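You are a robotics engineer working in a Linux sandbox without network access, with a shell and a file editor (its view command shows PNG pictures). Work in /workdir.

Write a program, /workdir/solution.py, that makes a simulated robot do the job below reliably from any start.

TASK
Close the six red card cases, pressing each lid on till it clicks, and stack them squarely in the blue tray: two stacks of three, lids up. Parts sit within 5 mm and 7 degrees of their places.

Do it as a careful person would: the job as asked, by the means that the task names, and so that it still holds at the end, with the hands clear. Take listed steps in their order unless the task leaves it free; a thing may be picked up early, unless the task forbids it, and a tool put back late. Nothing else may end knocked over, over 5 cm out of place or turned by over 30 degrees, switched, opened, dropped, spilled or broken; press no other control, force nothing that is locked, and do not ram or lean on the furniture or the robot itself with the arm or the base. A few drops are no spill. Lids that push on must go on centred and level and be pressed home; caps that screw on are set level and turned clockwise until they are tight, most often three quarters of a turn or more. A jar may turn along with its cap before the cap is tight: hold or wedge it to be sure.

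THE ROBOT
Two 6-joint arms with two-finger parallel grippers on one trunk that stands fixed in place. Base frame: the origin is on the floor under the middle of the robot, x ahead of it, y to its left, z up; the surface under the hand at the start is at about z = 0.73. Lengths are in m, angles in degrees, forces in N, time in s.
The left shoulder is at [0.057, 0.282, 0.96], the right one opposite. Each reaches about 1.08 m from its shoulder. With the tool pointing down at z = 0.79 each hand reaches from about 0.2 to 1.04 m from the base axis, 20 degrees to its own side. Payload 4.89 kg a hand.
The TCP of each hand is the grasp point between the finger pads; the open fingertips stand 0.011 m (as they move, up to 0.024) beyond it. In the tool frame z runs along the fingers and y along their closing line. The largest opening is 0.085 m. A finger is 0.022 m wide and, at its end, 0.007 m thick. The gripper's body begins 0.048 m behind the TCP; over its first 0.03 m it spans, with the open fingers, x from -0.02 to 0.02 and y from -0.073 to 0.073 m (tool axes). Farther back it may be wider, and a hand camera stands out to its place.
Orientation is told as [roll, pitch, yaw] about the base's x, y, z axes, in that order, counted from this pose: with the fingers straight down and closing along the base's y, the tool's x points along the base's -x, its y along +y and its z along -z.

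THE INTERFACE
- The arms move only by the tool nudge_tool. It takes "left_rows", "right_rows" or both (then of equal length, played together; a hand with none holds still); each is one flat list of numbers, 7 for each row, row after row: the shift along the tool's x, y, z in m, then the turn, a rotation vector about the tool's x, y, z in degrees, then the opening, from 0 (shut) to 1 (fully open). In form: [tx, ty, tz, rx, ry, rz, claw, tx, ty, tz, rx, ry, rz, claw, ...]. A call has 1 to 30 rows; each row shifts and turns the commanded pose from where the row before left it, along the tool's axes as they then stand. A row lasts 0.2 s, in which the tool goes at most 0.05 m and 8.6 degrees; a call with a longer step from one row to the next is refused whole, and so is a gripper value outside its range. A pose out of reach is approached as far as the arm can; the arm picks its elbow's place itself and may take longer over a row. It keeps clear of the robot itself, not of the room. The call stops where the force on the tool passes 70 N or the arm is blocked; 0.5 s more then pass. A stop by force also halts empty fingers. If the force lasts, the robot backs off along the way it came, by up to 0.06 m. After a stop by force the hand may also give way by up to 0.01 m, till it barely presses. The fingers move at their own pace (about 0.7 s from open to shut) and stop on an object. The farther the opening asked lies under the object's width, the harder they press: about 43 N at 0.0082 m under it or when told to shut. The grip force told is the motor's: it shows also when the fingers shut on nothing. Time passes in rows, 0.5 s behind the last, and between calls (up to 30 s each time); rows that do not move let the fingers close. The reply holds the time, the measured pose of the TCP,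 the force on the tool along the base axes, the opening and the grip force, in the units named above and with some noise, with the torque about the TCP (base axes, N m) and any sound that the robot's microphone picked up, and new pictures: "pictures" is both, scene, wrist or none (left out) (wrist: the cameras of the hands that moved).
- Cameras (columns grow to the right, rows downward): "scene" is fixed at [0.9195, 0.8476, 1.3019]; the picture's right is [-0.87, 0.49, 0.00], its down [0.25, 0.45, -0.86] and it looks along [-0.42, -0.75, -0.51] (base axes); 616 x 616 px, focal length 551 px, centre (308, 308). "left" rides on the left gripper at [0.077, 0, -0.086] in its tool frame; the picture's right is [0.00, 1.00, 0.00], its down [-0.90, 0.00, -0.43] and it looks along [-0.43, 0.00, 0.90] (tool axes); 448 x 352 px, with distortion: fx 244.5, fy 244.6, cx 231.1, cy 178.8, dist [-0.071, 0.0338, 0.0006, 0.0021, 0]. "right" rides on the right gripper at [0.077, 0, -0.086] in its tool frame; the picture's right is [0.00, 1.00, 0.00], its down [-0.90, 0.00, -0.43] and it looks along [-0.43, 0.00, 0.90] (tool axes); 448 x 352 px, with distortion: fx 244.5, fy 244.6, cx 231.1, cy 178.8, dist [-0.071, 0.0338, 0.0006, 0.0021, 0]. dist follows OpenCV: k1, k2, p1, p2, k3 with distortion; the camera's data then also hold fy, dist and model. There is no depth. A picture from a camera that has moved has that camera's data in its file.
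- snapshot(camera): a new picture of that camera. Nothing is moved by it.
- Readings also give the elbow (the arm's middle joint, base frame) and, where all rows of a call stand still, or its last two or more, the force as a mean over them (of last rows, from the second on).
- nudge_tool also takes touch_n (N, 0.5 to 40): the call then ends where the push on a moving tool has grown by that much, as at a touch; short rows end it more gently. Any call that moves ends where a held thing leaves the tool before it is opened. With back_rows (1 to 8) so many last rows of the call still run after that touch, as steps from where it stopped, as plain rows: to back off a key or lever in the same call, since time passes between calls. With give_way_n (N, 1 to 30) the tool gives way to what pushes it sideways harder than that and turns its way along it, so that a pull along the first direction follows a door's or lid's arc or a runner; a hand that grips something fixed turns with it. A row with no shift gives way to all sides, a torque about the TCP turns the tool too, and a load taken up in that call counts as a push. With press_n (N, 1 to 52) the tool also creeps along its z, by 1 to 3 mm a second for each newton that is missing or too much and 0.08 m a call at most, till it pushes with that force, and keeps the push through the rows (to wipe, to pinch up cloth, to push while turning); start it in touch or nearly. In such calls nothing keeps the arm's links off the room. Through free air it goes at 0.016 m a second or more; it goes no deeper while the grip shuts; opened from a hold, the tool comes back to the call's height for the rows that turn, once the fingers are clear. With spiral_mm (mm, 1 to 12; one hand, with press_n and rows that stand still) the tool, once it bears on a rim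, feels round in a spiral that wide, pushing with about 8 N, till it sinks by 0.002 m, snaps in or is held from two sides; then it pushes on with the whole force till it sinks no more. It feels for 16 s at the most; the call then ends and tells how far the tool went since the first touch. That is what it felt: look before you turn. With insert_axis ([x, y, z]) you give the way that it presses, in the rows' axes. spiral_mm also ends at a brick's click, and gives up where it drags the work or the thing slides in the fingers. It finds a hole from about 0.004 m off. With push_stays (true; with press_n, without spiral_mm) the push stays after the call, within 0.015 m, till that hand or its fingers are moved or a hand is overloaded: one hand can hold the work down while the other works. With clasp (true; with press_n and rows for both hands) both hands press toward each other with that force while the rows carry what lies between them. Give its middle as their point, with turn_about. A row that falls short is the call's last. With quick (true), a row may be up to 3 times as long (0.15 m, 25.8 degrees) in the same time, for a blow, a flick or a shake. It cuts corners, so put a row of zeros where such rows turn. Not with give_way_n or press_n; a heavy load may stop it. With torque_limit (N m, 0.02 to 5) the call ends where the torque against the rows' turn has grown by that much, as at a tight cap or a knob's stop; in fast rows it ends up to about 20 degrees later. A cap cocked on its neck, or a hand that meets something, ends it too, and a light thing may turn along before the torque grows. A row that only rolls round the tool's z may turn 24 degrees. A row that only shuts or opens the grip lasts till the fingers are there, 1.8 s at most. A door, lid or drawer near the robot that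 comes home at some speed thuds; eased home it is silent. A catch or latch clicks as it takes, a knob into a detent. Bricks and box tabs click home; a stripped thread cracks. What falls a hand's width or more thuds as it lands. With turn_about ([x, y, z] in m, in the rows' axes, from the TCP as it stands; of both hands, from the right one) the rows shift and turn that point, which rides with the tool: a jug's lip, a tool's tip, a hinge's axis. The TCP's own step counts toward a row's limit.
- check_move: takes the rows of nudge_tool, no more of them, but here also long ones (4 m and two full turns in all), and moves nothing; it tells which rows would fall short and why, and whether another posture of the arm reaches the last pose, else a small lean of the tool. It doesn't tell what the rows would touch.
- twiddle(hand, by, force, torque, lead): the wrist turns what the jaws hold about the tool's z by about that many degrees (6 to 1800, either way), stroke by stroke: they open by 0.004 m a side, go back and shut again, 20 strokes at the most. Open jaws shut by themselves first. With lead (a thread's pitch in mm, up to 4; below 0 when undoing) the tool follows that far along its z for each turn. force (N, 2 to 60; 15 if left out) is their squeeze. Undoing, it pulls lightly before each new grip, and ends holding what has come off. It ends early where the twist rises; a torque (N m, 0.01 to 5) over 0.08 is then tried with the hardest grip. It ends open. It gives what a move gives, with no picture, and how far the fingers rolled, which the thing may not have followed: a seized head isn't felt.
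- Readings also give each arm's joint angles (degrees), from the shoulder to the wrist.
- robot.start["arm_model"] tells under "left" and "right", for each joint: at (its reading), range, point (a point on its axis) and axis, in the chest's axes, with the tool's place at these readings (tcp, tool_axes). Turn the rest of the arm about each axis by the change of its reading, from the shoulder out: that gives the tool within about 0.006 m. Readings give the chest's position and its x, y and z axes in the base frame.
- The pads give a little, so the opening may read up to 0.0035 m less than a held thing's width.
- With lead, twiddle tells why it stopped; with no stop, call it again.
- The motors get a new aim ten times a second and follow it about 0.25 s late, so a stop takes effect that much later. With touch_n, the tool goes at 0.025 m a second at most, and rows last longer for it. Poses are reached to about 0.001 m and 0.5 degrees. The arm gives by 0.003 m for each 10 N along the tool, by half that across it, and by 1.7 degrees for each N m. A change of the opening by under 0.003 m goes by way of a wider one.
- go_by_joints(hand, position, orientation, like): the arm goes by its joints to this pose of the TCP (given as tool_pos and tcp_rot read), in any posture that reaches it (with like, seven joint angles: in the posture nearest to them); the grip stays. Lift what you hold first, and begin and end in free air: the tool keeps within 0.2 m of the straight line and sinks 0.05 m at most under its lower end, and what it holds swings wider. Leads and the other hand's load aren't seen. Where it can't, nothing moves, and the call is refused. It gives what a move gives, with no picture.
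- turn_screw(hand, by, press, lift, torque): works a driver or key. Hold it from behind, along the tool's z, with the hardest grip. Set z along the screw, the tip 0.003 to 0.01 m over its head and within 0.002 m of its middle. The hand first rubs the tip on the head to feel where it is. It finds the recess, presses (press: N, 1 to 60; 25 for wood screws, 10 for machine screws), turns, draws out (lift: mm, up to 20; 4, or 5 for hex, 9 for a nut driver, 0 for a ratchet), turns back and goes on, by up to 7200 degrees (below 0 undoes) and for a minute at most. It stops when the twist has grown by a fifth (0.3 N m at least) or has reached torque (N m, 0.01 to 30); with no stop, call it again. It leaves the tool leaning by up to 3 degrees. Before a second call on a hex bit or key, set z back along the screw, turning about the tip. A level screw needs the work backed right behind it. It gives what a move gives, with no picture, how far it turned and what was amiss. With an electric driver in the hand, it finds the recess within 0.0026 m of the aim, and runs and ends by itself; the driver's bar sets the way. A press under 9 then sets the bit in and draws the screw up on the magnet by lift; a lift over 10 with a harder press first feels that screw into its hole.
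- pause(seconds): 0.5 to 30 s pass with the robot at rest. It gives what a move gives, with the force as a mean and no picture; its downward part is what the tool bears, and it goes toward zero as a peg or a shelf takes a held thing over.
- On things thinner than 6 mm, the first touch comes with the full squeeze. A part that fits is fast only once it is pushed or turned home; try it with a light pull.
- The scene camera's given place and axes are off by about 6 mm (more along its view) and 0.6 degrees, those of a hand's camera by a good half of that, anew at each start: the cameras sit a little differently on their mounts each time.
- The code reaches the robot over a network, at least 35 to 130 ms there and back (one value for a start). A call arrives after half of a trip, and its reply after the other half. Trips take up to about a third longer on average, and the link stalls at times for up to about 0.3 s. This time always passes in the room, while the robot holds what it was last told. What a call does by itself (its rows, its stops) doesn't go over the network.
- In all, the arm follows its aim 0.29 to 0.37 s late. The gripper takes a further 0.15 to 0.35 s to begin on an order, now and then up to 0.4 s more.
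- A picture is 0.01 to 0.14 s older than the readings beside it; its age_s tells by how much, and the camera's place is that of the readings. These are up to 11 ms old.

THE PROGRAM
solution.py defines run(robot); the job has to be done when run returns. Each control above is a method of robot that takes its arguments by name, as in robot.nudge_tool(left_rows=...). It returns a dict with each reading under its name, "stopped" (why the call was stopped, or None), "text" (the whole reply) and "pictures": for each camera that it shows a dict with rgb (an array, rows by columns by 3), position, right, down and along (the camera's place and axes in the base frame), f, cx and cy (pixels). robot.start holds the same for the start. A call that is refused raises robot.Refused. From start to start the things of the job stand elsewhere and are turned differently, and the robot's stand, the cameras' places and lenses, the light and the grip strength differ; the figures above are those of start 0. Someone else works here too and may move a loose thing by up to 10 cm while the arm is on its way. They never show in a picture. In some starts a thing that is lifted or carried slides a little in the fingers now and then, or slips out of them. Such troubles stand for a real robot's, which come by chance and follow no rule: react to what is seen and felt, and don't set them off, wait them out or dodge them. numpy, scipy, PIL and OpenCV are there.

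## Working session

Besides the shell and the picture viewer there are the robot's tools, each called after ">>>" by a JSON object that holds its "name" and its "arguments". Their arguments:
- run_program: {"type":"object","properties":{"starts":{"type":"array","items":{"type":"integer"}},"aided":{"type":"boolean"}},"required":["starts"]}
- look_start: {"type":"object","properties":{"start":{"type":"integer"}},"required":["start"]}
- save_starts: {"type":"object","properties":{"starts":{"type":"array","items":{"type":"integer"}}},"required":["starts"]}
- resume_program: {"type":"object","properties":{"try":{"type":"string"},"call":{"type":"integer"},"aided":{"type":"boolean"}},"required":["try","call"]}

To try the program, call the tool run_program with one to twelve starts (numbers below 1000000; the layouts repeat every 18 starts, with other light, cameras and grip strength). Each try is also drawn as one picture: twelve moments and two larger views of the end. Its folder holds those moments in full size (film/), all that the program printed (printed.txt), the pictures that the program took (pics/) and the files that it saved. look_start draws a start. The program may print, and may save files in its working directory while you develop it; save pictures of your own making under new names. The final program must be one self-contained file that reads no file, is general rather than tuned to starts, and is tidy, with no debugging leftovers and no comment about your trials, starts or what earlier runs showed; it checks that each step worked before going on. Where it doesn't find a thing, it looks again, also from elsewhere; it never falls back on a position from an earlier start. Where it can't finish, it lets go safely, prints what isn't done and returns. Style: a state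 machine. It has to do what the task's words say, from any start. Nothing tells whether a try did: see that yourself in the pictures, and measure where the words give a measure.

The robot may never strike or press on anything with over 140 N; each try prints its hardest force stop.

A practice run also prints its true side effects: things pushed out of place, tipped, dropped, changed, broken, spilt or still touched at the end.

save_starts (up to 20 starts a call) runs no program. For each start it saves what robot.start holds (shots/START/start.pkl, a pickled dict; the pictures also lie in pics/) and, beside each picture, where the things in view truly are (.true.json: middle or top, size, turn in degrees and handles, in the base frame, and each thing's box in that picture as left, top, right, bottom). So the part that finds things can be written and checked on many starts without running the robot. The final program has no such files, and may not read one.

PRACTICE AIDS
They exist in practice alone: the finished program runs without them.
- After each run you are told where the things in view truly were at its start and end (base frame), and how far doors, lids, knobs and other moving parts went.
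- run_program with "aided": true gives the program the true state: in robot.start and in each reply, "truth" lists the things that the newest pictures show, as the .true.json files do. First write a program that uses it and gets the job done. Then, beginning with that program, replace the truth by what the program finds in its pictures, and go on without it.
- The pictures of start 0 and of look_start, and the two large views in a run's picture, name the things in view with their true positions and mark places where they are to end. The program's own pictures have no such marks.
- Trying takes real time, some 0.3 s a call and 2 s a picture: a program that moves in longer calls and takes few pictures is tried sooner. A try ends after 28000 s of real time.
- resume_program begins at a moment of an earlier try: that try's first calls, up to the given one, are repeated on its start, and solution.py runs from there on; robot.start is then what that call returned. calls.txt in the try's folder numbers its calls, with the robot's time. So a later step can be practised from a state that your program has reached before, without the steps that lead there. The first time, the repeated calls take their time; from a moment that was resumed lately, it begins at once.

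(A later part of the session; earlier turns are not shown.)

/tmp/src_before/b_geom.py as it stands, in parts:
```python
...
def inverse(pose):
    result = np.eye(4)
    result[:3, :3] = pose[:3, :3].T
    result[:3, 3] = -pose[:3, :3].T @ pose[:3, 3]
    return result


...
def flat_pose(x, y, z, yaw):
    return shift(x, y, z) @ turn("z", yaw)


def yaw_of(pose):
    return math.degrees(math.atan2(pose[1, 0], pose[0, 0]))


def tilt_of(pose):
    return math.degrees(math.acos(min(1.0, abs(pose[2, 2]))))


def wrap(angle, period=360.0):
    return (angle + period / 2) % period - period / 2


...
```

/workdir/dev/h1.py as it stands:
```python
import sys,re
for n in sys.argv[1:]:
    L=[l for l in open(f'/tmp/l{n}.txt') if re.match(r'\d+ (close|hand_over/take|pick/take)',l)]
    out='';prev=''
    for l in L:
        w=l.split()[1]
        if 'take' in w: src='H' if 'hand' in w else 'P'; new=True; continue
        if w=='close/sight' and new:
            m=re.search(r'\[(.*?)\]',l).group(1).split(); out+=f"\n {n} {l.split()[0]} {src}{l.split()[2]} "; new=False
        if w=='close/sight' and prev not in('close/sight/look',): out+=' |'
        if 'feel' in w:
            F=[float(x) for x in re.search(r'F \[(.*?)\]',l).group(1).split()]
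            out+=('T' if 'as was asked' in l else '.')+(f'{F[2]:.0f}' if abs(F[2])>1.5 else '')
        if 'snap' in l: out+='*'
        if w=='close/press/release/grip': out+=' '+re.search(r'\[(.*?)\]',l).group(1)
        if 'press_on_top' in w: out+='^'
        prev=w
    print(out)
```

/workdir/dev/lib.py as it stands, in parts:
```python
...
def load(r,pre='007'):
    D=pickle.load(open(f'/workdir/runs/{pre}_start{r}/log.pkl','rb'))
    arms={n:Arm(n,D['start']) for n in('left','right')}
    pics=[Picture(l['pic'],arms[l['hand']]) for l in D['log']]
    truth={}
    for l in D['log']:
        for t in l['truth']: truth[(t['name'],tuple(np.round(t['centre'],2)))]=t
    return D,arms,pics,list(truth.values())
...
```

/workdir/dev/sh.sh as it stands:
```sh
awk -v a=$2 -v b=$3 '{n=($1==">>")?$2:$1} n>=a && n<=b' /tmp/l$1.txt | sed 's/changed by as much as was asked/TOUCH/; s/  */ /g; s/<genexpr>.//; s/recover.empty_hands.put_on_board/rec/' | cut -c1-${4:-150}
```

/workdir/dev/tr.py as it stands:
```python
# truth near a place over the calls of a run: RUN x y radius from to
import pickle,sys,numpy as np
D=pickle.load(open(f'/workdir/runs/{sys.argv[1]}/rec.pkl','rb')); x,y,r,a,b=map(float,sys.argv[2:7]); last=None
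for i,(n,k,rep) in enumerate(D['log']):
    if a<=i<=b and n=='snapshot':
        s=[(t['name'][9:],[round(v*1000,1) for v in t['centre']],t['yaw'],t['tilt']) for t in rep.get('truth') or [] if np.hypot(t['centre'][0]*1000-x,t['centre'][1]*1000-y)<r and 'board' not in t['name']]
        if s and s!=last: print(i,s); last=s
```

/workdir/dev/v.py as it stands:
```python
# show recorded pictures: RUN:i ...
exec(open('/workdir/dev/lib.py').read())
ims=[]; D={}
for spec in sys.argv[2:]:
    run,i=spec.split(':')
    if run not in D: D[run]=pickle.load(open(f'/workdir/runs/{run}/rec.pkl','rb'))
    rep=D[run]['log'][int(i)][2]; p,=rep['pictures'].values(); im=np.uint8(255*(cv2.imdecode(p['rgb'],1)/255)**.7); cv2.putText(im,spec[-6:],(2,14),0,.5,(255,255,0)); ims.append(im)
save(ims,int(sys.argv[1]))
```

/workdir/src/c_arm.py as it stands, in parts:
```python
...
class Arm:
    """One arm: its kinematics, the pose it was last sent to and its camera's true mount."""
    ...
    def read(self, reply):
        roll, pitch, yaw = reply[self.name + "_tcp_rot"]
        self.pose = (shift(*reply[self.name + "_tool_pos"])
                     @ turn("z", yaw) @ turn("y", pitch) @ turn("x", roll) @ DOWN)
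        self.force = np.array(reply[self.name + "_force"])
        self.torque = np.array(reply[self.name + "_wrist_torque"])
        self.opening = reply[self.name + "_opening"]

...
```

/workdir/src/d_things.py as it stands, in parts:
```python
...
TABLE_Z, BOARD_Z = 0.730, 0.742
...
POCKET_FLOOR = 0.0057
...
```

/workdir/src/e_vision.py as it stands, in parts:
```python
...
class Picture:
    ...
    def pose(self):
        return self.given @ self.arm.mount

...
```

View /workdir/w.png

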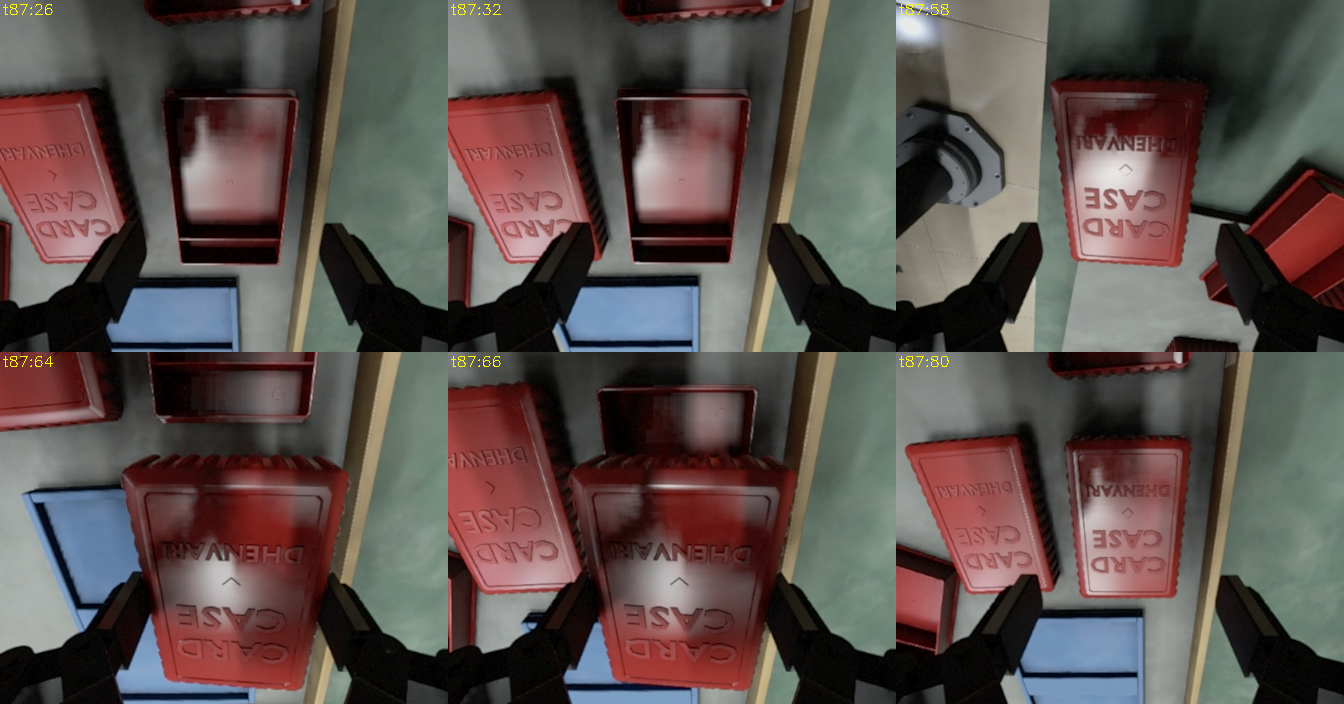

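```bash
cd /workdir && grep '>>' /tmp/l80.txt /tmp/l88.txt /tmp/l78.txt /tmp/l83.txt /tmp/l77.txt; sh dev/sh.sh 80 85 98 150; sh dev/sh.sh 80 136 144 150; python3 dev/h1.py 77 78 80 83 88
```

```text
/tmp/l80.txt:   >> 97 CLOSE: the base is not where it was
/tmp/l80.txt:   >> 143 CLOSE: the base is not where it was
/tmp/l80.txt:   >> 189 CLOSE: the lid slipped out of the right hand
/tmp/l80.txt:   >> 332 CLOSE: the lid is no longer held as it was taken
/tmp/l80.txt:   >> 640 Done: six closed cases stand in the tray, in two stacks of three.
/tmp/l88.txt:   >> 173 CLOSE: the lid is no longer held as it was taken
/tmp/l88.txt:   >> 339 STACK: the case does not come to rest at its place
/tmp/l88.txt:   >> 521 Done: six closed cases stand in the tray, in two stacks of three.
/tmp/l78.txt:   >> 443 Done: six closed cases stand in the tray, in two stacks of three.
/tmp/l83.txt:   >> 384 Done: six closed cases stand in the tray, in two stacks of three.
/tmp/l77.txt:   >> 266 STACK: the case does not come to rest at its place
/tmp/l77.txt:   >> 326 STACK: the case does not come to rest at its place
/tmp/l77.txt:   >> 365 STACK: the case is no longer held as it was taken
/tmp/l77.txt:   >> 427 STACK: the case does not come to rest at its place
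/tmp/l77.txt:   >> 490 STACK: the case does not come to rest at its place
/tmp/l77.txt:   >> 554 STACK: the case does not come to rest at its place
/tmp/l77.txt:   >> 616 STACK: the case does not come to rest at its place
/tmp/l77.txt:   >> 784 Done: six closed cases stand in the tray, in two stacks of three.
85 close/sight r 5 t 178.6 [ 590.0 -274.1 804.1] err [ 3.7 -0.4 -2.0] F [-0.1 0.0 -1.1] T [-0.03, 0.01, 0.02] 0.0798 
86 close/sight/look pic right
87 close r 3 t 180.2 [ 555.8 -294.2 809.1] err [-2.8 0.0 1.2] F [0.4 0.0 0.2] T [-0.01, 0.02, 0.01] 0.0798 
88 close/settle r 2 t 181.3 [ 557.4 -293.4 799.0] err [-1.2 0.8 1.1] F [-0.1 -0.8 1.0] T [-0.04, -0.01, 0.04] 0.0798 
89 close/settle r 2 t 182.4 [ 558.4 -294.4 798.3] err [-0.2 -0.2 0.4] F [-0.9 -0.5 -0.9] T [0.02, -0.02, 0.01] 0.0798 
90 close/feel r 10 t 185.2 [ 558.2 -292.9 782.9] err [-0.4 1.3 -1.0] F [ 0.2 -0.8 -0.6] T [-0.02, -0.01, -0.01] 0.0798 
91 close/feel r 7 t 187.4 [ 567.5 -294.1 783.7] err [-0.3 -0.2 -0.2] F [ 0.0 -0.4 0.6] T [0.0, 0.01, 0.02] 0.0798 
92 close/feel r 8 t 189.3 [ 572.3 -294.8 780.0] err [-0.8 -0.7 5.7] F [ 0.3 0.3 -0.2] T [0.02, -0.01, -0.03] 0.0798 7 (right): TOUCH; 
93 close r 1 t 190.2 [ 571.3 -294.9 801.0] err [-1.0 -0.1 1.0] F [-0.3 -0.5 0.1] T [0.01, -0.02, -0.01] 0.0798 
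94 close/sight r 5 t 192.0 [ 659.9 -197.7 804.8] err [ 1.6 -1.3 -1.5] F [-0.2 0.1 -0.2] T [0.02, 0.01, -0.02] 0.0798 
95 close/sight/look pic right
96 close/sight r 5 t 194.1 [ 585.0 -271.5 807.3] err [-0.7 3.2 0.2] F [-0.5 0.8 -0.3] T [-0.01, -0.02, -0.01] 0.0798 
97 close/sight/look pic right
 >> 97 CLOSE: the base is not where it was
98 rec/lower r 4 t 196.2 [ 508.8 -206.1 809.5] err [ 0.7 -1.2 -1.3] F [ 0.1 0.1 -0.4] T [0.02, -0.01, -0.02] 0.0798 
136 pick/straddle/settle l 2 t 273.5 [ 508.9 -204.8 786.9] err [ 0.1 -0.8 -0.2] F [-0.3 0.8 0.4] T [0.01, -0.01, 0.0] 0.085 
137 pick/straddle/feel l 18 t 277.9 [ 508.9 -205.1 758.8] err [ 0.1 -1.1 -0.3] F [-0.3 -0.3 0.1] T [-0.02, 0.01, -0.02] 0.085 
138 pick/take/grip l 1 t 280.3 [ 508.3 -205.3 759.4] err [-0.6 -0.5 0.5] F [ 0.3 0.2 -0.1] T [0.01, 0.0, 0.01] 0.0802 
139 pick l 2 t 281.5 [ 507.4 -206.4 805.9] err [-1.0 -1.2 -0.4] F [-0.4 0.8 -0.7] T [0.04, 0.02, 0.03] 0.0802 
140 close/sight l 12 t 284.6 [ 668.1 -207.3 805.9] err [ 0.6 2.0 -0.5] F [ 0.1 0.0 -0.2] T [0.01, 0.01, 0.01] 0.0802 
141 close/sight/look pic left
142 close/sight l 5 t 286.6 [ 609.5 -120.5 804.6] err [ 1.8 0.9 -1.9] F [-0.5 -0.1 0.0] T [0.03, -0.02, 0.03] 0.0802 
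143 close/sight/look pic left
 >> 143 CLOSE: the base is not where it was
144 rec/lower l 4 t 288.6 [ 509.6 -175.1 811.8] err [ 2.2 -0.4 0.4] F [ 0.2 -0.5 -0.2] T [-0.03, 0.0, -0.03] 0.0802 

 77 59 Pl  |....T*
 77 89 Hr  |....T*
 77 120 Hl  |....T*
 77 144 Pr  |....T*
 77 180 Pr  |....T*
 77 217 Pr  |....T2*

 78 58 Hl  |....T*
 78 91 Pl  |....T*
 78 116 Pr  |....T*
 78 140 Pl  |....T*
 78 215 Hr  |....T*
 78 288 Pl  |....T2*

 80 60 Hl  |....T*
 80 83 Pr  |..T |
 80 140 Pl 
 80 189 Pr 
 80 222 Pr  |..T |....T*
 80 257 Pl  |....T-2*
 80 289 Pl  |....T*
 80 331 Pl  |
 80 382 Pl ....T
 80 457 Hr  | |....T*

 83 50 Hl  |....T*
 83 72 Pr  |.T |....T*
 83 102 Pr  |....T*
 83 136 Pl  |....T*
 83 169 Pl  |....T*
 83 235 Hr  |....T*

 88 64 Hl  |....T*
 88 99 Pr  |....T*
 88 122 Pl  |....T*
 88 158 Hr  |..T2 |
 88 209 Pr ....T
 88 241 Pr  |....T*
 88 280 Pl  |..T |....T*
```

```bash
cd /workdir && python3 dev/tr.py 015_start80 565 -295 40 0 135; python3 dev/tr.py 015_start80 590 -95 50 0 180; python3 dev/tr.py 015_start80 509 -205 60 60 190;  sh dev/sh.sh 80 76 84 150; OMP_NUM_THREADS=1 python3 dev/v.py 3 015_start80:84 015_start80:86 015_start80:95 015_start80:97 015_start80:141 015_start80:143
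```

```text
1 [('base', [573.0, -298.0, 753.0], -133.0, 0)]
41 [('base', [567.0, -293.0, 753.0], -133.0, 0)]
86 [('base', [567.0, -293.0, 753.0], -133.0, 0), ('lid', [590.0, -274.0, 799.0], -133.0, 0)]
95 [('base', [574.0, -296.0, 753.0], -134.0, 0)]
97 [('base', [574.0, -296.0, 753.0], -134.0, 0), ('lid', [586.0, -270.0, 800.0], -133.0, 2)]
104 [('base', [574.0, -296.0, 753.0], -134.0, 0)]
131 [('base', [568.0, -291.0, 753.0], -134.0, 0)]
1 [('base', [590.0, -97.0, 753.0], 124.0, 0)]
143 [('lid', [609.0, -119.0, 798.0], -56.0, 0)]
104 [('lid', [509.0, -204.0, 753.0], -135.0, 0)]
152 [('lid', [504.0, -175.0, 753.0], -45.0, 0)]
76 pick/hover/look pic right
77 pick/straddle/settle r 2 t 164.2 [554.7 50.2 786.6] err [ 1.1 -0.5 -0.5] F [-0.3 -0.7 0.2] T [-0.01, 0.0, 0.03] 0.0853 
78 pick/straddle/settle r 2 t 165.3 [553.9 49.8 786.6] err [ 0.3 -0.9 -0.5] F [-0.1 0.1 0.3] T [-0.03, -0.01, -0.01] 0.0853 
79 pick/straddle/settle r 2 t 166.5 [554.9 50.4 786.5] err [ 1.3 -0.3 -0.6] F [-0.2 0.3 0.2] T [-0.01, -0.04, 0.02] 0.0853 
80 pick/straddle/feel r 18 t 170.8 [553.8 48.9 758.5] err [ 0.2 -1.8 -0.6] F [-0.4 -0.4 0.0] T [-0.01, -0.02, -0.01] 0.0853 
81 pick/take/grip r 1 t 173.1 [553.8 49.0 758.8] err [ 0.1 -0.4 0.2] F [ 0.0 0.8 -0.3] T [0.01, 0.01, 0.03] 0.0798 
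82 pick r 2 t 174.2 [554.5 48.4 805.1] err [ 0.7 -0.7 -0.7] F [-0.8 -0.6 -0.5] T [0.0, 0.02, -0.02] 0.0798 
83 close/sight r 8 t 176.6 [ 656.8 -195.4 805.8] err [-1.5 0.3 -0.0] F [-0.8 0.5 -0.7] T [0.0, -0.03, -0.02] 0.0798 
84 close/sight/look pic right
```

View /workdir/w.png

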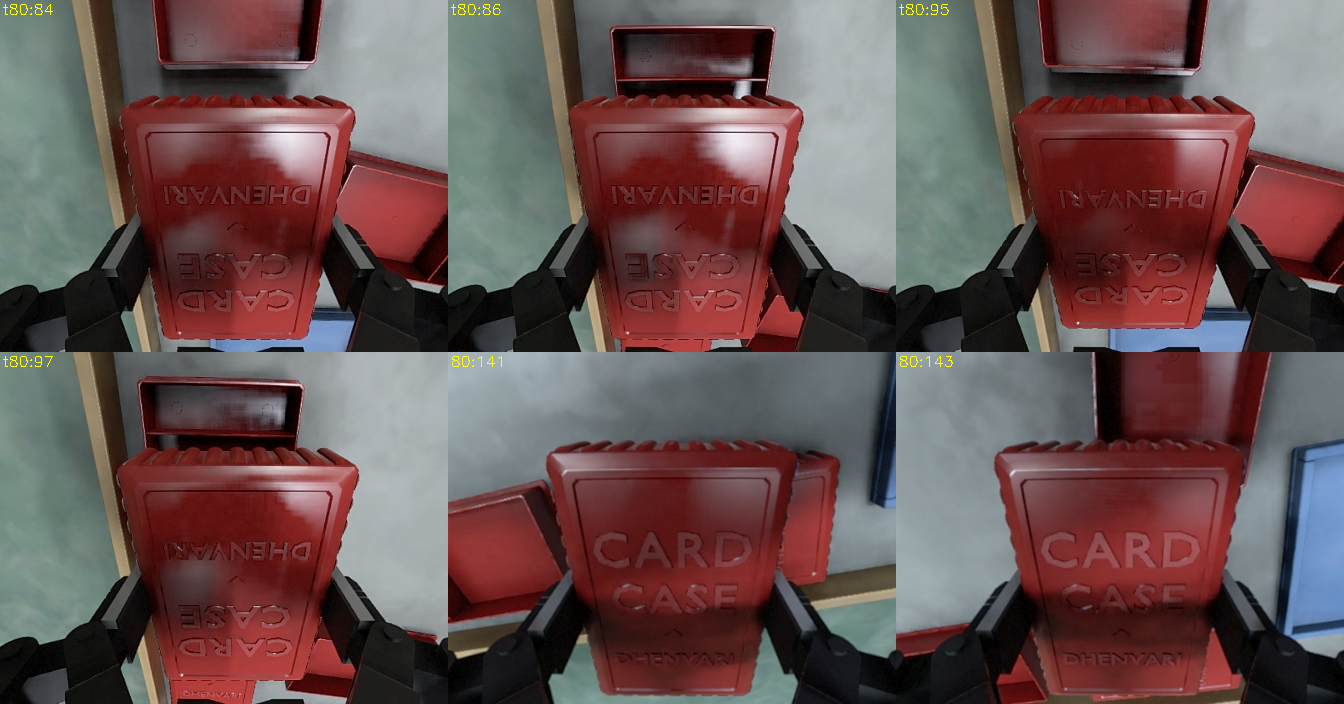

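```bash
cd /workdir && sh dev/sh.sh 88 308 341 150;  sh dev/sh.sh 88 158 173 150
```

```text
308 pick/hover/look pic left
309 pick/straddle/settle l 2 t 564.4 [764.5 63.4 797.5] err [ 0.7 -0.1 0.2] F [0.1 0.0 0.1] T [-0.01, -0.01, 0.01] 0.0851 
310 pick/straddle/feel l 18 t 568.8 [763.7 65.2 768.3] err [-0.1 1.7 -1.0] F [-0.5 0.3 -0.5] T [-0.03, 0.03, -0.04] 0.0851 
311 pick/take/grip l 1 t 570.7 [763.7 65.1 768.6] err [-0.0 0.3 0.1] F [-0.5 0.5 -0.4] T [0.02, 0.0, -0.02] 0.0799 
312 pick l 2 t 571.9 [762.0 64.0 815.9] err [-1.7 -1.0 0.3] F [ 0.4 -0.9 -0.1] T [-0.02, 0.01, 0.0] 0.0799 
313 stack/sight l 13 t 575.3 [759.9 63.1 821.0] err [ 1.2 0.2 -0.3] F [-0.4 1.0 -0.5] T [0.02, 0.01, 0.04] 0.0799 
314 stack/sight/look pic left
315 stack/sight l 5 t 577.3 [882.4 64.3 822.9] err [1.4 1.7 1.1] F [ 0.2 0.8 -1.5] T [-0.02, 0.0, 0.01] 0.0799 
316 stack/sight/look pic left
317 stack/lower l 2 t 578.7 [900.2 64.1 814.6] err [-0.3 1.3 -0.3] F [-0.5 -0.6 -0.6] T [0.05, 0.01, 0.01] 0.0799 
318 stack/lower/settle l 2 t 579.9 [901.3 62.4 788.4] err [ 0.8 -0.4 -0.5] F [ 0.0 0.0 -1.1] T [0.01, 0.01, -0.04] 0.0799 
319 stack/lower/settle l 2 t 581.0 [900.8 62.2 788.8] err [ 0.3 -0.6 -0.1] F [ 0.1 0.1 -1.4] T [-0.01, -0.03, 0.01] 0.0799 
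320 stack/lower/feel l 14 t 583.1 [900.4 61.5 781.8] err [-0.1 -1.3 13.9] F [ 0.0 -0.3 -0.6] T [0.05, -0.01, 0.0] 0.0799 7 (left): TOUCH; 
321 stack/lower l 1 t 584.1 [899.5 61.0 816.3] err [-1.0 -1.8 1.4] F [ 0.7 0.5 -1.0] T [-0.05, 0.0, -0.02] 0.0799 
322 stack/sight l 6 t 586.0 [758.4 63.1 820.3] err [-0.6 0.1 -1.6] F [ 0.2 0.0 -0.6] T [0.0, -0.03, -0.02] 0.0799 
323 stack/sight/look pic left
324 stack/sight l 5 t 588.1 [879.3 63.8 823.5] err [-1.8 1.0 1.4] F [ 0.3 0.0 -0.8] T [-0.01, -0.02, 0.01] 0.0799 
325 stack/sight/look pic left
326 stack/lower l 2 t 589.5 [900.6 62.3 815.1] err [ 0.0 -0.6 0.0] F [-0.2 1.3 -0.6] T [0.04, -0.03, -0.02] 0.0799 
327 stack/lower/settle l 2 t 590.6 [902.7 61.5 790.4] err [ 2.1 -1.4 1.3] F [ 0.1 -0.2 -0.5] T [0.01, 0.01, 0.03] 0.0799 
328 stack/lower/settle l 2 t 591.8 [900.8 62.6 789.4] err [ 0.2 -0.3 0.3] F [-0.4 -0.6 -0.6] T [0.01, 0.0, 0.01] 0.0799 
329 stack/lower/feel l 14 t 593.9 [901.7 65.1 780.4] err [ 1.1 2.2 12.3] F [0.4 0.0 0.3] T [0.02, 0.07, 0.02] 0.0799 7 (left): TOUCH; 
330 stack/lower l 1 t 594.8 [900.1 60.8 814.9] err [-0.5 -2.1 -0.2] F [-0.7 -0.8 0.1] T [0.0, 0.0, 0.01] 0.0799 
331 stack/sight l 6 t 596.8 [757.4 64.5 821.7] err [-1.7 1.6 -0.4] F [0.2 0.2 0.6] T [0.0, 0.02, 0.01] 0.0799 
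332 stack/sight/look pic left
333 stack/sight l 5 t 598.8 [881.7 63.1 819.5] err [ 0.6 0.2 -2.7] F [ 0.1 0.5 -0.6] T [0.01, 0.03, 0.02] 0.0799 
334 stack/sight/look pic left
335 stack/lower l 2 t 600.2 [899.3 63.7 815.5] err [-1.4 0.8 0.3] F [ 0.1 -0.3 -0.3] T [-0.01, -0.01, -0.03] 0.0799 
336 stack/lower/settle l 2 t 601.4 [900.6 64.2 790.9] err [-0.1 1.3 1.7] F [-0.4 -0.3 0.0] T [0.01, -0.02, 0.0] 0.0799 
337 stack/lower/settle l 2 t 602.6 [901.1 62.9 789.8] err [ 0.4 -0.0 0.6] F [ 0.7 -0.4 0.1] T [-0.03, 0.01, -0.01] 0.0799 
338 stack/lower/feel l 14 t 604.7 [901.6 60.6 782.6] err [ 0.9 -2.3 14.4] F [ 0.4 -0.6 0.6] T [-0.05, 0.05, -0.02] 0.0799 8 (left): TOUCH; 
339 stack/lower l 1 t 605.7 [903.4 63.3 814.9] err [ 2.7 0.4 -0.3] F [-0.3 -0.3 -1.1] T [-0.01, 0.02, -0.02] 0.0799 
 >> 339 STACK: the case does not come to rest at its place
340 rec/lower l 7 t 608.0 [898.1 205.8 823.5] err [-2.5 -0.4 2.9] F [ 0.3 -0.4 -0.3] T [-0.01, 0.0, 0.0] 0.0799 
341 rec/lower/settle l 2 t 609.2 [901.1 206.4 793.2] err [ 0.5 0.2 -1.4] F [-0.5 -0.1 -0.5] T [0.01, -0.06, 0.0] 0.0799 
158 close/sight r 11 t 315.5 [ 918.6 -326.9 807.1] err [-1.1 -0.6 0.6] F [ 0.1 0.0 -0.7] T [0.03, -0.02, -0.01] 0.08 
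159 close/sight/look pic right
160 close/sight r 5 t 317.5 [ 879.0 -226.0 805.0] err [-1.1 2.3 -1.4] F [ 0.1 -0.3 -0.1] T [-0.01, -0.02, 0.0] 0.08 
161 close/sight/look pic right
162 close r 3 t 319.1 [ 861.5 -199.6 808.4] err [0.2 0.1 0.4] F [-0.4 0.2 -0.3] T [0.0, -0.01, -0.02] 0.08 
163 close/settle r 2 t 320.3 [ 862.0 -200.6 797.7] err [ 0.7 -0.9 -0.3] F [0.4 0.4 0.2] T [-0.03, 0.01, 0.01] 0.08 
164 close/settle r 2 t 321.4 [ 862.0 -200.6 797.5] err [ 0.7 -0.9 -0.5] F [0.4 0.5 0.1] T [-0.01, 0.0, 0.01] 0.08 
165 close/settle r 2 t 322.6 [ 860.6 -199.6 797.3] err [-0.7 0.1 -0.7] F [-0.2 0.7 -0.5] T [0.0, -0.01, -0.01] 0.08 
166 close/feel r 9 t 325.2 [ 861.1 -199.9 784.9] err [-0.2 -0.2 0.9] F [ 0.8 -0.1 -0.2] T [0.03, -0.01, -0.04] 0.08 
167 close/feel r 7 t 327.4 [ 869.7 -203.9 783.8] err [-0.1 -0.6 -0.2] F [-0.3 -0.3 0.1] T [0.02, -0.02, -0.01] 0.08 
168 close/feel r 8 t 328.6 [ 871.4 -203.5 785.2] err [-3.4 1.6 10.9] F [-0.4 1.3 2.0] T [-0.01, 0.09, 0.02] 0.08 3 (right): TOUCH; 
169 close r 1 t 329.5 [ 871.3 -205.7 803.6] err [-0.1 -2.2 -1.6] F [0.2 0.1 0.3] T [0.01, -0.01, 0.02] 0.08 
170 close/sight r 5 t 331.3 [ 917.2 -325.4 805.8] err [-2.3 1.3 -0.5] F [-1.0 0.3 0.3] T [-0.01, -0.02, 0.0] 0.08 
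171 close/sight/look pic right
172 close/sight r 5 t 333.3 [ 881.1 -229.1 807.7] err [ 1.5 -1.4 1.5] F [0.1 0.5 0.7] T [0.0, 0.04, -0.01] 0.08 
173 close/sight/look pic right
 >> 173 CLOSE: the lid is no longer held as it was taken
```

```bash
cd /workdir && python3 dev/tr.py 015_start88 0 0 9999 318 322 | cut -c1-900;  sh dev/sh.sh 80 324 333 150; sh dev/sh.sh 80 380 405 150; sh dev/sh.sh 88 207 232 150
```

```text
324 pick/straddle/feel l 18 t 622.0 [951.8 427.7 762.1] err [ 0.1 -2.4 3.0] F [-1.1 1.3 2.0] T [0.05, 0.04, 0.0] 0.0851 17 (left): TOUCH; 
325 pick/straddle/settle l 2 t 623.2 [952.0 432.0 787.9] err [0.8 0.2 0.8] F [-0.1 0.3 0.8] T [0.04, 0.0, -0.02] 0.0851 
326 pick/straddle/settle l 2 t 624.3 [951.0 431.3 787.9] err [-0.2 -0.5 0.8] F [-0.1 -0.1 -0.5] T [0.0, -0.01, -0.02] 0.0851 
327 pick/straddle/settle l 2 t 625.5 [951.4 432.6 787.0] err [ 0.2 0.8 -0.1] F [ 0.2 -0.7 0.2] T [-0.01, 0.01, -0.01] 0.0851 
328 pick/straddle/feel l 18 t 629.8 [952.1 433.3 760.8] err [0.9 1.5 1.7] F [-0.2 -0.5 -0.7] T [0.05, -0.01, -0.02] 0.0851 
329 pick/take/grip l 1 t 631.9 [952.1 433.3 761.2] err [0.2 0.4 0.8] F [-0.4 -0.2 2.2] T [0.06, 0.01, -0.03] 0.0823 
330 pick l 2 t 633.0 [951.5 431.9 809.0] err [-0.5 -1.3 1.0] F [-0.5 -0.4 0.0] T [0.01, -0.02, -0.02] 0.0823 
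331 close/sight l 9 t 635.6 [763.9 186.6 805.1] err [-0.8 3.8 -3.1] F [-0.3 -0.5 -0.4] T [0.0, -0.01, 0.02] 0.0823 
332 close/sight/look pic left
 >> 332 CLOSE: the lid is no longer held as it was taken
333 rec/lower l 4 t 637.5 [880.3 160.8 815.3] err [ 3.5 -4.2 2.1] F [-0.5 -0.5 0.7] T [0.02, 0.0, -0.01] 0.0823 
380 pick/take/grip l 1 t 719.5 [ 671.1 -140.9 758.9] err [0.3 0.1 0.3] F [-0.1 -0.1 1.0] T [-0.01, 0.01, 0.03] 0.0804 
381 pick l 2 t 720.6 [ 670.2 -140.2 804.7] err [-0.8 0.7 -1.1] F [ 1.0 0.8 -1.0] T [0.01, -0.01, 0.02] 0.0804 
382 close/sight l 6 t 722.6 [578.1 -10.3 806.6] err [-0.1 -1.5 0.7] F [-0.8 0.2 -0.5] T [-0.04, -0.01, 0.0] 0.0804 
383 close/sight/look pic left
384 close/sight l 5 t 724.5 [656.2 66.1 803.1] err [ 3.5 -0.5 -2.9] F [-0.4 0.4 -0.4] T [0.02, -0.01, -0.01] 0.0804 
385 close/sight/look pic left
386 close l 3 t 726.1 [661.6 86.7 809.6] err [-1.2 0.6 1.9] F [-0.2 -0.9 -0.3] T [-0.01, -0.01, 0.01] 0.0804 
387 close/settle l 2 t 727.2 [662.2 85.9 797.6] err [-0.6 -0.2 -0.1] F [-0.9 -0.5 0.6] T [0.01, -0.03, 0.01] 0.0804 
388 close/feel l 10 t 730.0 [662.2 86.0 786.8] err [-0.6 -0.1 3.1] F [-0.7 -0.1 -0.5] T [-0.01, 0.01, -0.01] 0.0804 
389 close/feel l 8 t 732.3 [671.9 86.0 783.1] err [-0.1 -0.2 -0.6] F [-0.4 -0.8 -0.3] T [-0.02, -0.03, -0.03] 0.0804 
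390 close/feel l 8 t 734.7 [677.0 86.1 774.1] err [-0.3 0.3 0.1] F [1.3 0.3 0.1] T [0.0, -0.02, -0.01] 0.0804 
391 close/feel l 5 t 736.5 [670.6 85.9 772.6] err [ 0.2 0.1 -0.4] F [ 0.0 0.6 -0.4] T [0.0, 0.0, 0.0] 0.0804 
392 close/feel l 10 t 738.5 [670.7 85.8 766.8] err [-0.9 -0.0 7.8] F [ 0.6 -0.1 0.6] T [-0.01, -0.05, 0.03] 0.0804 7 (left): TOUCH; 
393 close/push_home l 7 t 740.6 [671.2 85.4 765.9] err [ 0.5 -0.4 4.6] F [-1.1 -1.7 6.4] T [0.13, -0.39, -0.03] 0.0804 
394 close/push_home l 5 t 742.4 [671.1 85.3 762.8] err [ 0.4 -0.5 3.5] F [-0.6 -1.1 6.2] T [0.28, -0.36, -0.07] 0.0804 
395 close/push_home l 1 t 743.3 [671.3 85.4 763.3] err [0.2 0.1 0.5] F [0.2 0.0 1.3] T [0.07, -0.05, 0.03] 0.0804 
396 close/push_home/let_go/release/grip l 1 t 744.7 [671.4 85.5 762.2] err [ 0.1 0.1 -1.0] F [-0.2 -0.1 0.7] T [-0.01, 0.01, 0.01] 0.0851 
397 close/push_home/let_go l 2 t 745.8 [669.6 86.6 810.3] err [-1.8 1.1 0.9] F [-0.2 -0.2 0.5] T [0.02, 0.01, -0.04] 0.0851 
398 press/hover/travel l 3 t 747.8 [668.8 84.8 840.2] err [-2.9 -1.0 0.7] F [ 0.8 -0.5 -0.1] T [-0.04, 0.02, 0.02] 0.0851 
399 press/hover/look pic left
400 press/hover/grip l 1 t 749.7 [668.8 84.8 840.1] err [ 0.0 0.0 -0.1] F [0.5 0.2 0.6] T [-0.02, -0.02, -0.02] 0.0161 
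401 press/grip l 1 t 750.9 [668.8 84.8 840.1] err [ 0.0 0.0 -0.0] F [ 0.4 0.7 -0.1] T [0.03, 0.0, -0.02] 0.0 
402 press l 2 t 752.0 [672.5 85.2 813.5] err [ 0.8 -0.6 1.0] F [ 0.1 -0.6 0.3] T [0.03, 0.01, 0.02] 0.0 
403 press/feel l 23 t 757.0 [677.2 85.5 790.8] err [ 5.5 -0.3 14.3] F [-0.2 -0.4 0.9] T [-0.05, 0.02, -0.03] 0.0 22 (left): TOUCH; heard: snap
404 press l 1 t 757.9 [667.4 86.0 818.2] err [-4.3 0.2 -2.3] F [-0.8 -0.3 -0.1] T [0.02, 0.0, 0.01] 0.0 
405 pick/hover/travel l 9 t 761.8 [951.0 123.9 822.4] err [ 5.1 -0.8 0.5] F [-1.0 0.5 -0.4] T [-0.05, 0.0, 0.0] 0.0851 
207 pick/take/grip r 1 t 389.2 [ 735.1 -210.9 759.6] err [0.1 0.1 0.4] F [-0.4 0.6 3.0] T [0.0, -0.09, 0.0] 0.0801 
208 pick r 2 t 390.4 [ 735.3 -209.4 806.5] err [0.3 1.6 0.3] F [ 0.0 -0.6 0.6] T [0.0, -0.01, -0.01] 0.0801 
209 close/sight r 7 t 392.6 [ 921.2 -324.4 804.2] err [-0.2 2.4 -2.4] F [-0.4 -0.5 0.1] T [0.0, 0.02, 0.0] 0.0801 
210 close/sight/look pic right
211 close/sight r 5 t 394.5 [ 883.2 -228.3 809.2] err [ 0.9 -0.2 2.0] F [-0.7 -0.1 0.2] T [-0.03, 0.0, 0.01] 0.0801 
212 close/sight/look pic right
213 close r 3 t 396.1 [ 862.2 -202.8 811.1] err [-1.3 -3.4 2.3] F [-0.1 0.8 -0.7] T [0.0, 0.01, 0.0] 0.0801 
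214 close/settle r 2 t 397.3 [ 863.5 -198.5 798.3] err [-0.0 0.9 -0.5] F [ 0.6 -0.6 -0.2] T [0.01, -0.01, 0.02] 0.0801 
215 close/settle r 2 t 398.5 [ 863.7 -199.8 798.6] err [ 0.2 -0.4 -0.2] F [ 0.6 0.3 -0.6] T [0.02, 0.03, -0.01] 0.0801 
216 close/feel r 10 t 401.2 [ 864.2 -198.6 784.6] err [ 0.7 0.8 -0.2] F [ 0.1 0.4 -0.4] T [-0.04, -0.01, 0.0] 0.0801 
217 close/feel r 7 t 403.4 [ 870.6 -202.9 785.3] err [-1.4 0.2 0.5] F [ 1.2 0.5 -0.3] T [0.03, 0.03, -0.06] 0.0801 
218 close/feel r 8 t 405.8 [ 877.2 -204.1 775.3] err [0.0 0.8 0.1] F [ 0.5 -0.2 -0.9] T [0.03, 0.02, 0.01] 0.0801 
219 close/feel r 6 t 407.7 [ 873.0 -201.8 772.9] err [ 2.2 0.3 -1.3] F [-0.6 -0.3 -0.4] T [-0.01, 0.01, 0.0] 0.0801 
220 close/feel r 9 t 409.9 [ 871.9 -202.8 765.7] err [-0.1 -0.2 5.5] F [0.0 0.8 0.8] T [-0.04, -0.04, 0.01] 0.0801 8 (right): TOUCH; 
221 close/push_home r 7 t 412.1 [ 872.3 -202.7 765.0] err [0.4 0.1 4.8] F [0.9 0.0 7.2] T [-0.45, -0.13, 0.0] 0.0801 
222 close/push_home r 5 t 413.8 [ 872.5 -202.4 763.3] err [0.6 0.4 5.1] F [-0.2 0.3 9.3] T [-0.52, -0.2, 0.01] 0.0801 
223 close/push_home r 1 t 414.8 [ 872.6 -202.5 763.7] err [ 0.1 -0.1 0.4] F [0.2 0.0 3.7] T [-0.17, -0.01, 0.0] 0.0801 
224 close/push_home/let_go/release/grip r 1 t 416.1 [ 872.4 -202.6 762.4] err [-0.1 -0.2 -0.9] F [ 0.3 -0.3 0.4] T [0.0, 0.0, 0.01] 0.0852 
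225 close/push_home/let_go r 2 t 417.3 [ 872.4 -201.5 810.2] err [-0.0 1.0 0.6] F [ 0.3 0.2 -0.7] T [-0.01, -0.01, -0.01] 0.0852 
226 press/hover/travel r 3 t 419.5 [ 872.2 -201.8 838.6] err [-0.0 1.5 -0.9] F [-0.4 0.8 0.1] T [0.02, 0.01, 0.01] 0.0852 
227 press/hover/look pic right
228 press/hover/grip r 1 t 421.6 [ 872.3 -201.8 838.6] err [ 0.1 0.4 -0.2] F [ 0.1 -0.2 0.5] T [0.01, -0.01, -0.04] 0.0158 
229 press/grip r 1 t 423.0 [ 872.3 -201.8 838.6] err [ 0.0 0.1 -0.1] F [ 0.3 0.5 -0.5] T [0.0, -0.01, -0.02] 0.0 
230 press r 2 t 424.2 [ 873.5 -202.3 814.0] err [1.3 1.0 1.5] F [-0.3 0.2 -0.4] T [0.01, -0.04, -0.02] 0.0 
231 press/feel r 23 t 429.5 [ 870.5 -207.0 790.6] err [-1.7 -3.7 14.1] F [-0.5 0.3 3.8] T [-0.02, 0.01, 0.02] 0.0 23 (right): TOUCH; heard: snap
232 press r 1 t 430.5 [ 873.7 -204.4 819.9] err [ 1.5 -1.1 -0.6] F [ 0.3 -0.2 -0.5] T [-0.01, -0.02, 0.0] 0.0 
```

```bash
cd /workdir && python3 - <<'EOF'
import pickle,numpy as np
D=pickle.load(open('/workdir/runs/015_start88/rec.pkl','rb'))
for i in (308,314,316,323,325,332,334):
    rep=D['log'][i][2]
    print(i,[round(v*1000,1) for v in rep['pictures']['left']['position']] if 0 else '',[(t['name'][:14],[round(v*1000,1) for v in t['centre']],t['yaw'],t['tilt']) for t in rep['truth'] if abs(t['centre'][1]-.05)<.12 and 'board' not in t['name']])
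    print('   ',D['log'][i-1][2]['left_tool_pos'],D['log'][i-1][2]['left_tcp_rot'])
EOF
OMP_NUM_THREADS=1 python3 dev/v.py 3 015_start88:308 015_start88:314 015_start88:316 015_start88:171 015_start88:173 015_start80:332
```

```text
308  [('red case base', [764.0, 64.0, 753.0], -89.0, 0), ('red case lid', [764.0, 64.0, 756.0], 91.0, 0), ('stacking tray', [898.0, 5.0, 749.0], -90.0, 0)]
    [0.7621, 0.0645, 0.8172] [0.2, 14.8, -89.7]
314  [('red case base', [758.0, 63.0, 805.0], 180.0, 0), ('red case lid', [758.0, 63.0, 808.0], 0.0, 0), ('stacking tray', [898.0, 5.0, 749.0], -90.0, 0)]
    [0.7599, 0.0631, 0.821] [0.0, 14.9, 179.6]
316  [('red case base', [881.0, 64.0, 807.0], 180.0, 0), ('red case lid', [881.0, 64.0, 810.0], 0.0, 0), ('stacking tray', [898.0, 5.0, 749.0], -90.0, 0)]
    [0.8824, 0.0643, 0.8229] [0.0, 15.0, 179.6]
323  [('red case base', [757.0, 63.0, 805.0], -180.0, 0), ('red case lid', [757.0, 63.0, 808.0], 0.0, 0), ('stacking tray', [898.0, 5.0, 749.0], -90.0, 0)]
    [0.7584, 0.0631, 0.8203] [0.0, 15.0, -179.9]
325  [('red case base', [878.0, 64.0, 808.0], -180.0, 0), ('red case lid', [878.0, 64.0, 811.0], 0.0, 0), ('stacking tray', [898.0, 5.0, 749.0], -90.0, 0)]
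    [0.8793, 0.0638, 0.8235] [0.0, 15.1, -179.9]
332  [('red case base', [756.0, 65.0, 806.0], -180.0, 0), ('red case lid', [756.0, 65.0, 809.0], 0.0, 0), ('stacking tray', [898.0, 5.0, 749.0], -90.0, 0)]
    [0.7574, 0.0645, 0.8217] [0.1, 15.1, -179.9]
334  [('red case base', [880.0, 63.0, 804.0], -180.0, 0), ('red case lid', [880.0, 63.0, 807.0], 0.0, 0), ('stacking tray', [898.0, 5.0, 749.0], -90.0, 0)]
    [0.8817, 0.0631, 0.8195] [0.1, 15.1, -179.9]
```

View /workdir/w.png

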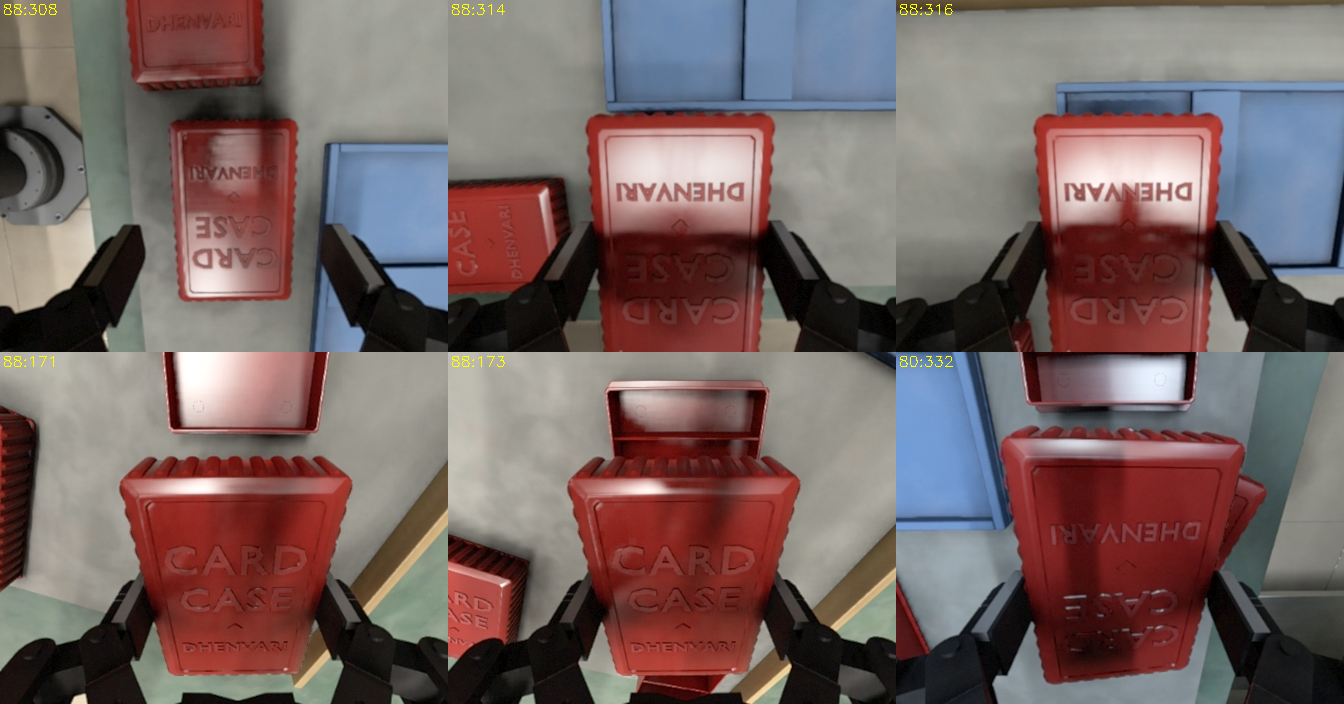

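```bash
cd /workdir && cat > dev/p1.py <<'EOF'
# true offsets of the held case from its pocket at the end of each lowering
exec(open('/workdir/dev/lib.py').read())
np.set_printoptions(precision=1,suppress=True,linewidth=200,floatmode='fixed',sign=' ')
for d in sorted(sum([glob.glob(f'/workdir/runs/{p}/rec.pkl') for p in sys.argv[1:]],[])):
    D=pickle.load(open(d,'rb')); arms={n:Arm(n,D['start']) for n in('left','right')}; rel={}; tray=None; out=[]
    for i,(n,k,rep) in enumerate(D['log']):
        if isinstance(rep,str): continue
        if n=='snapshot':
            a=arms[k['camera']]
            for t in rep.get('truth') or []:
                if 'tray' in t['name']: tray=t
                if t['name']=='red case base' and t['centre'][2]>.785 and np.linalg.norm(t['centre']-a.pose[:3,3])<.04 and a.opening<.083:
                    rel[a.name]=inverse(a.pose)@flat_pose(*t['centre'],t['yaw'])
            continue
        before={h:a.pose for h,a in arms.items()}
        for a in arms.values(): a.read(rep)
        for h,a in arms.items():
            if a.opening>.083 or a.opening<.07: rel.pop(h,None)
            if h+'_rows' in k and 'touch_n' in k and h in rel and tray:
                T=flat_pose(*tray['centre'][:2],BOARD_Z,tray['yaw']); C=inverse(T)@a.pose@rel[h]; C0=inverse(T)@before[h]@rel[h]
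                if abs(abs(C[0,3])-.058)<.02 and abs(C[1,3])<.02 and C[2,3]<.035:
                    e=lambda C:np.array([abs(C[0,3])-.058,C[1,3],C[2,3]-.011-POCKET_FLOOR])*1000
                    print(d.split('/')[-2],i,h[0],e(C0)[:2],e(C),f'yaw {wrap(yaw_of(C)-90,180):.1f} lean {tilt_of(a.pose):.0f} depth {(a.pose[2,3]-(a.pose@rel[h])[2,3])*1000:.0f}','FAIL' if e(C)[2]>4 else '')
EOF
OMP_NUM_THREADS=1 python3 dev/p1.py '01[0-5]*'
```

```text
012_start73 398 r [ 0.5 -0.2] [ 1.0 -0.5  0.3] yaw -0.0 lean 0 depth 14 
012_start73 417 l [-0.2 -0.6] [-0.0 -0.0  0.1] yaw -0.0 lean 0 depth 16 
012_start74 480 r [-1.4 -0.3] [-0.5 -0.7  0.5] yaw 0.0 lean 0 depth 15 
012_start74 499 l [ 0.5  0.0] [ 1.4  0.6  0.4] yaw 0.0 lean 0 depth 14 
012_start75 305 l [-0.8 -0.3] [-0.4  0.0 -0.2] yaw 0.0 lean 0 depth 15 
012_start75 322 l [ 1.2  1.2] [ 0.7  0.7 -0.0] yaw 0.5 lean 0 depth 15 
012_start76 257 l [-0.9  0.9] [-1.0  2.3  0.6] yaw 0.4 lean 0 depth 14 
012_start76 278 l [ 0.9 -1.6] [ 1.3 -2.4  7.0] yaw -0.5 lean 0 depth 14 FAIL
012_start76 330 l [-0.2  0.8] [-0.8  1.3  0.7] yaw -0.9 lean 0 depth 13 
012_start79 387 l [-0.0  1.1] [-0.2  1.7  0.9] yaw 0.0 lean 0 depth 14 
012_start79 406 l [-0.3 -0.6] [-1.0 -1.9  0.3] yaw -0.5 lean 0 depth 16 
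015_start77 245 r [ 1.2  5.3] [-0.5  5.4  8.2] yaw 0.1 lean 1 depth 15 FAIL
015_start77 255 r [ 0.9  4.4] [ 0.2  4.0  8.3] yaw -0.1 lean 0 depth 15 FAIL
015_start77 265 r [ 0.6  4.0] [ 0.8  4.7  7.9] yaw 0.2 lean 1 depth 15 FAIL
015_start77 307 l [-1.0  4.3] [-1.3  5.0  7.8] yaw 0.1 lean 1 depth 14 FAIL
015_start77 316 l [-0.1  3.3] [-1.1  3.9  7.8] yaw -0.5 lean 1 depth 14 FAIL
015_start77 325 l [-0.1  4.6] [ 0.2  4.7  8.0] yaw -0.0 lean 1 depth 13 FAIL
015_start77 407 r [ 0.9  4.2] [ 1.0  3.2  8.4] yaw 0.1 lean 0 depth 14 FAIL
015_start77 417 r [ 1.2  5.3] [ 1.2  4.6  8.5] yaw 0.0 lean 1 depth 14 FAIL
015_start77 426 r [ 1.3  5.0] [ 0.4  5.2  8.3] yaw 0.1 lean 1 depth 14 FAIL
015_start77 469 r [ 1.5  6.0] [ 2.2  5.7  8.3] yaw 0.5 lean 0 depth 15 FAIL
015_start77 479 r [ 1.8  4.4] [ 2.2  4.1  9.0] yaw 0.5 lean 0 depth 15 FAIL
015_start77 489 r [ 1.7  5.1] [ 1.2  5.8  9.5] yaw 0.5 lean 1 depth 15 FAIL
015_start77 534 l [-0.3  3.2] [ 1.3  3.4  9.4] yaw -0.5 lean 1 depth 14 FAIL
015_start77 543 l [-0.4  3.8] [-1.6  3.9  8.5] yaw -0.0 lean 1 depth 15 FAIL
015_start77 553 l [-0.8  3.4] [-0.8  4.8  9.5] yaw -0.3 lean 1 depth 14 FAIL
015_start77 596 r [ 0.3  3.8] [ 0.2  5.0  8.6] yaw -0.0 lean 0 depth 14 FAIL
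015_start77 606 r [ 1.3  3.6] [ 2.1  3.9  9.1] yaw -0.0 lean 0 depth 14 FAIL
015_start77 615 r [ 0.9  3.8] [ 1.8  4.3  7.8] yaw -0.5 lean 0 depth 15 FAIL
015_start77 661 l [ 0.7  0.7] [ 0.7  0.9  0.6] yaw -0.4 lean 15 depth 17 
015_start77 680 r [-0.8 -0.2] [-1.3 -0.1  0.6] yaw -0.0 lean 15 depth 16 
015_start78 317 l [ 0.4  0.7] [-0.6  0.9  1.1] yaw 0.0 lean 0 depth 12 
015_start78 336 l [-0.1  1.5] [ 0.4  1.6  0.9] yaw -0.5 lean 15 depth 16 
015_start80 496 r [-0.9  1.8] [-1.1  0.4  0.4] yaw 0.8 lean 0 depth 15 
015_start80 517 r [ 1.2  1.9] [ 1.2  1.7  8.6] yaw -0.0 lean 0 depth 16 FAIL
015_start80 525 r [-0.9  2.2] [-1.6  2.3  8.5] yaw -0.0 lean 0 depth 16 FAIL
015_start80 533 r [ 0.2  1.3] [ 1.3  1.1  0.5] yaw -0.1 lean 0 depth 16 
015_start83 262 r [ 1.6  1.1] [ 1.7  0.4  0.5] yaw -0.0 lean 0 depth 13 
015_start83 280 r [ 0.1  2.2] [-0.0  1.2  0.6] yaw -0.9 lean 0 depth 13 
015_start87 526 l [ 0.5  3.3] [ 0.7  3.4  9.4] yaw 0.0 lean 0 depth 14 FAIL
015_start87 535 l [-0.3  2.6] [-0.5  2.7  9.1] yaw -0.0 lean 0 depth 14 FAIL
015_start87 545 l [ 0.5  3.7] [-0.9  4.1  8.7] yaw 0.0 lean 0 depth 14 FAIL
015_start87 792 l [-0.2  2.5] [ 0.5  4.1  9.1] yaw 0.0 lean 0 depth 13 FAIL
015_start87 801 l [ 1.0  3.5] [ 1.0  3.7  9.5] yaw -0.5 lean 0 depth 13 FAIL
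015_start87 809 l [ 0.9  2.5] [ 0.2  3.4  8.9] yaw -0.5 lean 0 depth 14 FAIL
015_start87 1057 l [ 1.0  2.6] [ 1.8  2.4  9.1] yaw -0.5 lean 0 depth 16 FAIL
015_start87 1067 l [-1.0  2.1] [ 1.0  2.0  0.8] yaw 0.0 lean 0 depth 16 
015_start87 1285 l [-1.1 -0.3] [-1.6 -1.5  1.1] yaw -0.0 lean 0 depth 14 
015_start88 320 l [-1.2  1.5] [-1.9  1.1  7.2] yaw 0.0 lean 15 depth 16 FAIL
015_start88 329 l [-0.2  1.5] [ 2.3  2.5  6.2] yaw -0.5 lean 15 depth 16 FAIL
015_start88 338 l [-0.2  1.4] [-2.5  1.9  8.4] yaw -0.0 lean 15 depth 15 FAIL
015_start88 384 l [-1.0  1.7] [-0.6  0.8  1.0] yaw -0.1 lean 15 depth 18 
015_start88 404 r [ 0.5  1.2] [ 0.4  2.2  7.3] yaw -0.5 lean 15 depth 17 FAIL
015_start88 414 r [ 0.2  1.2] [ 0.4  1.5  1.2] yaw -0.5 lean 15 depth 16 
```

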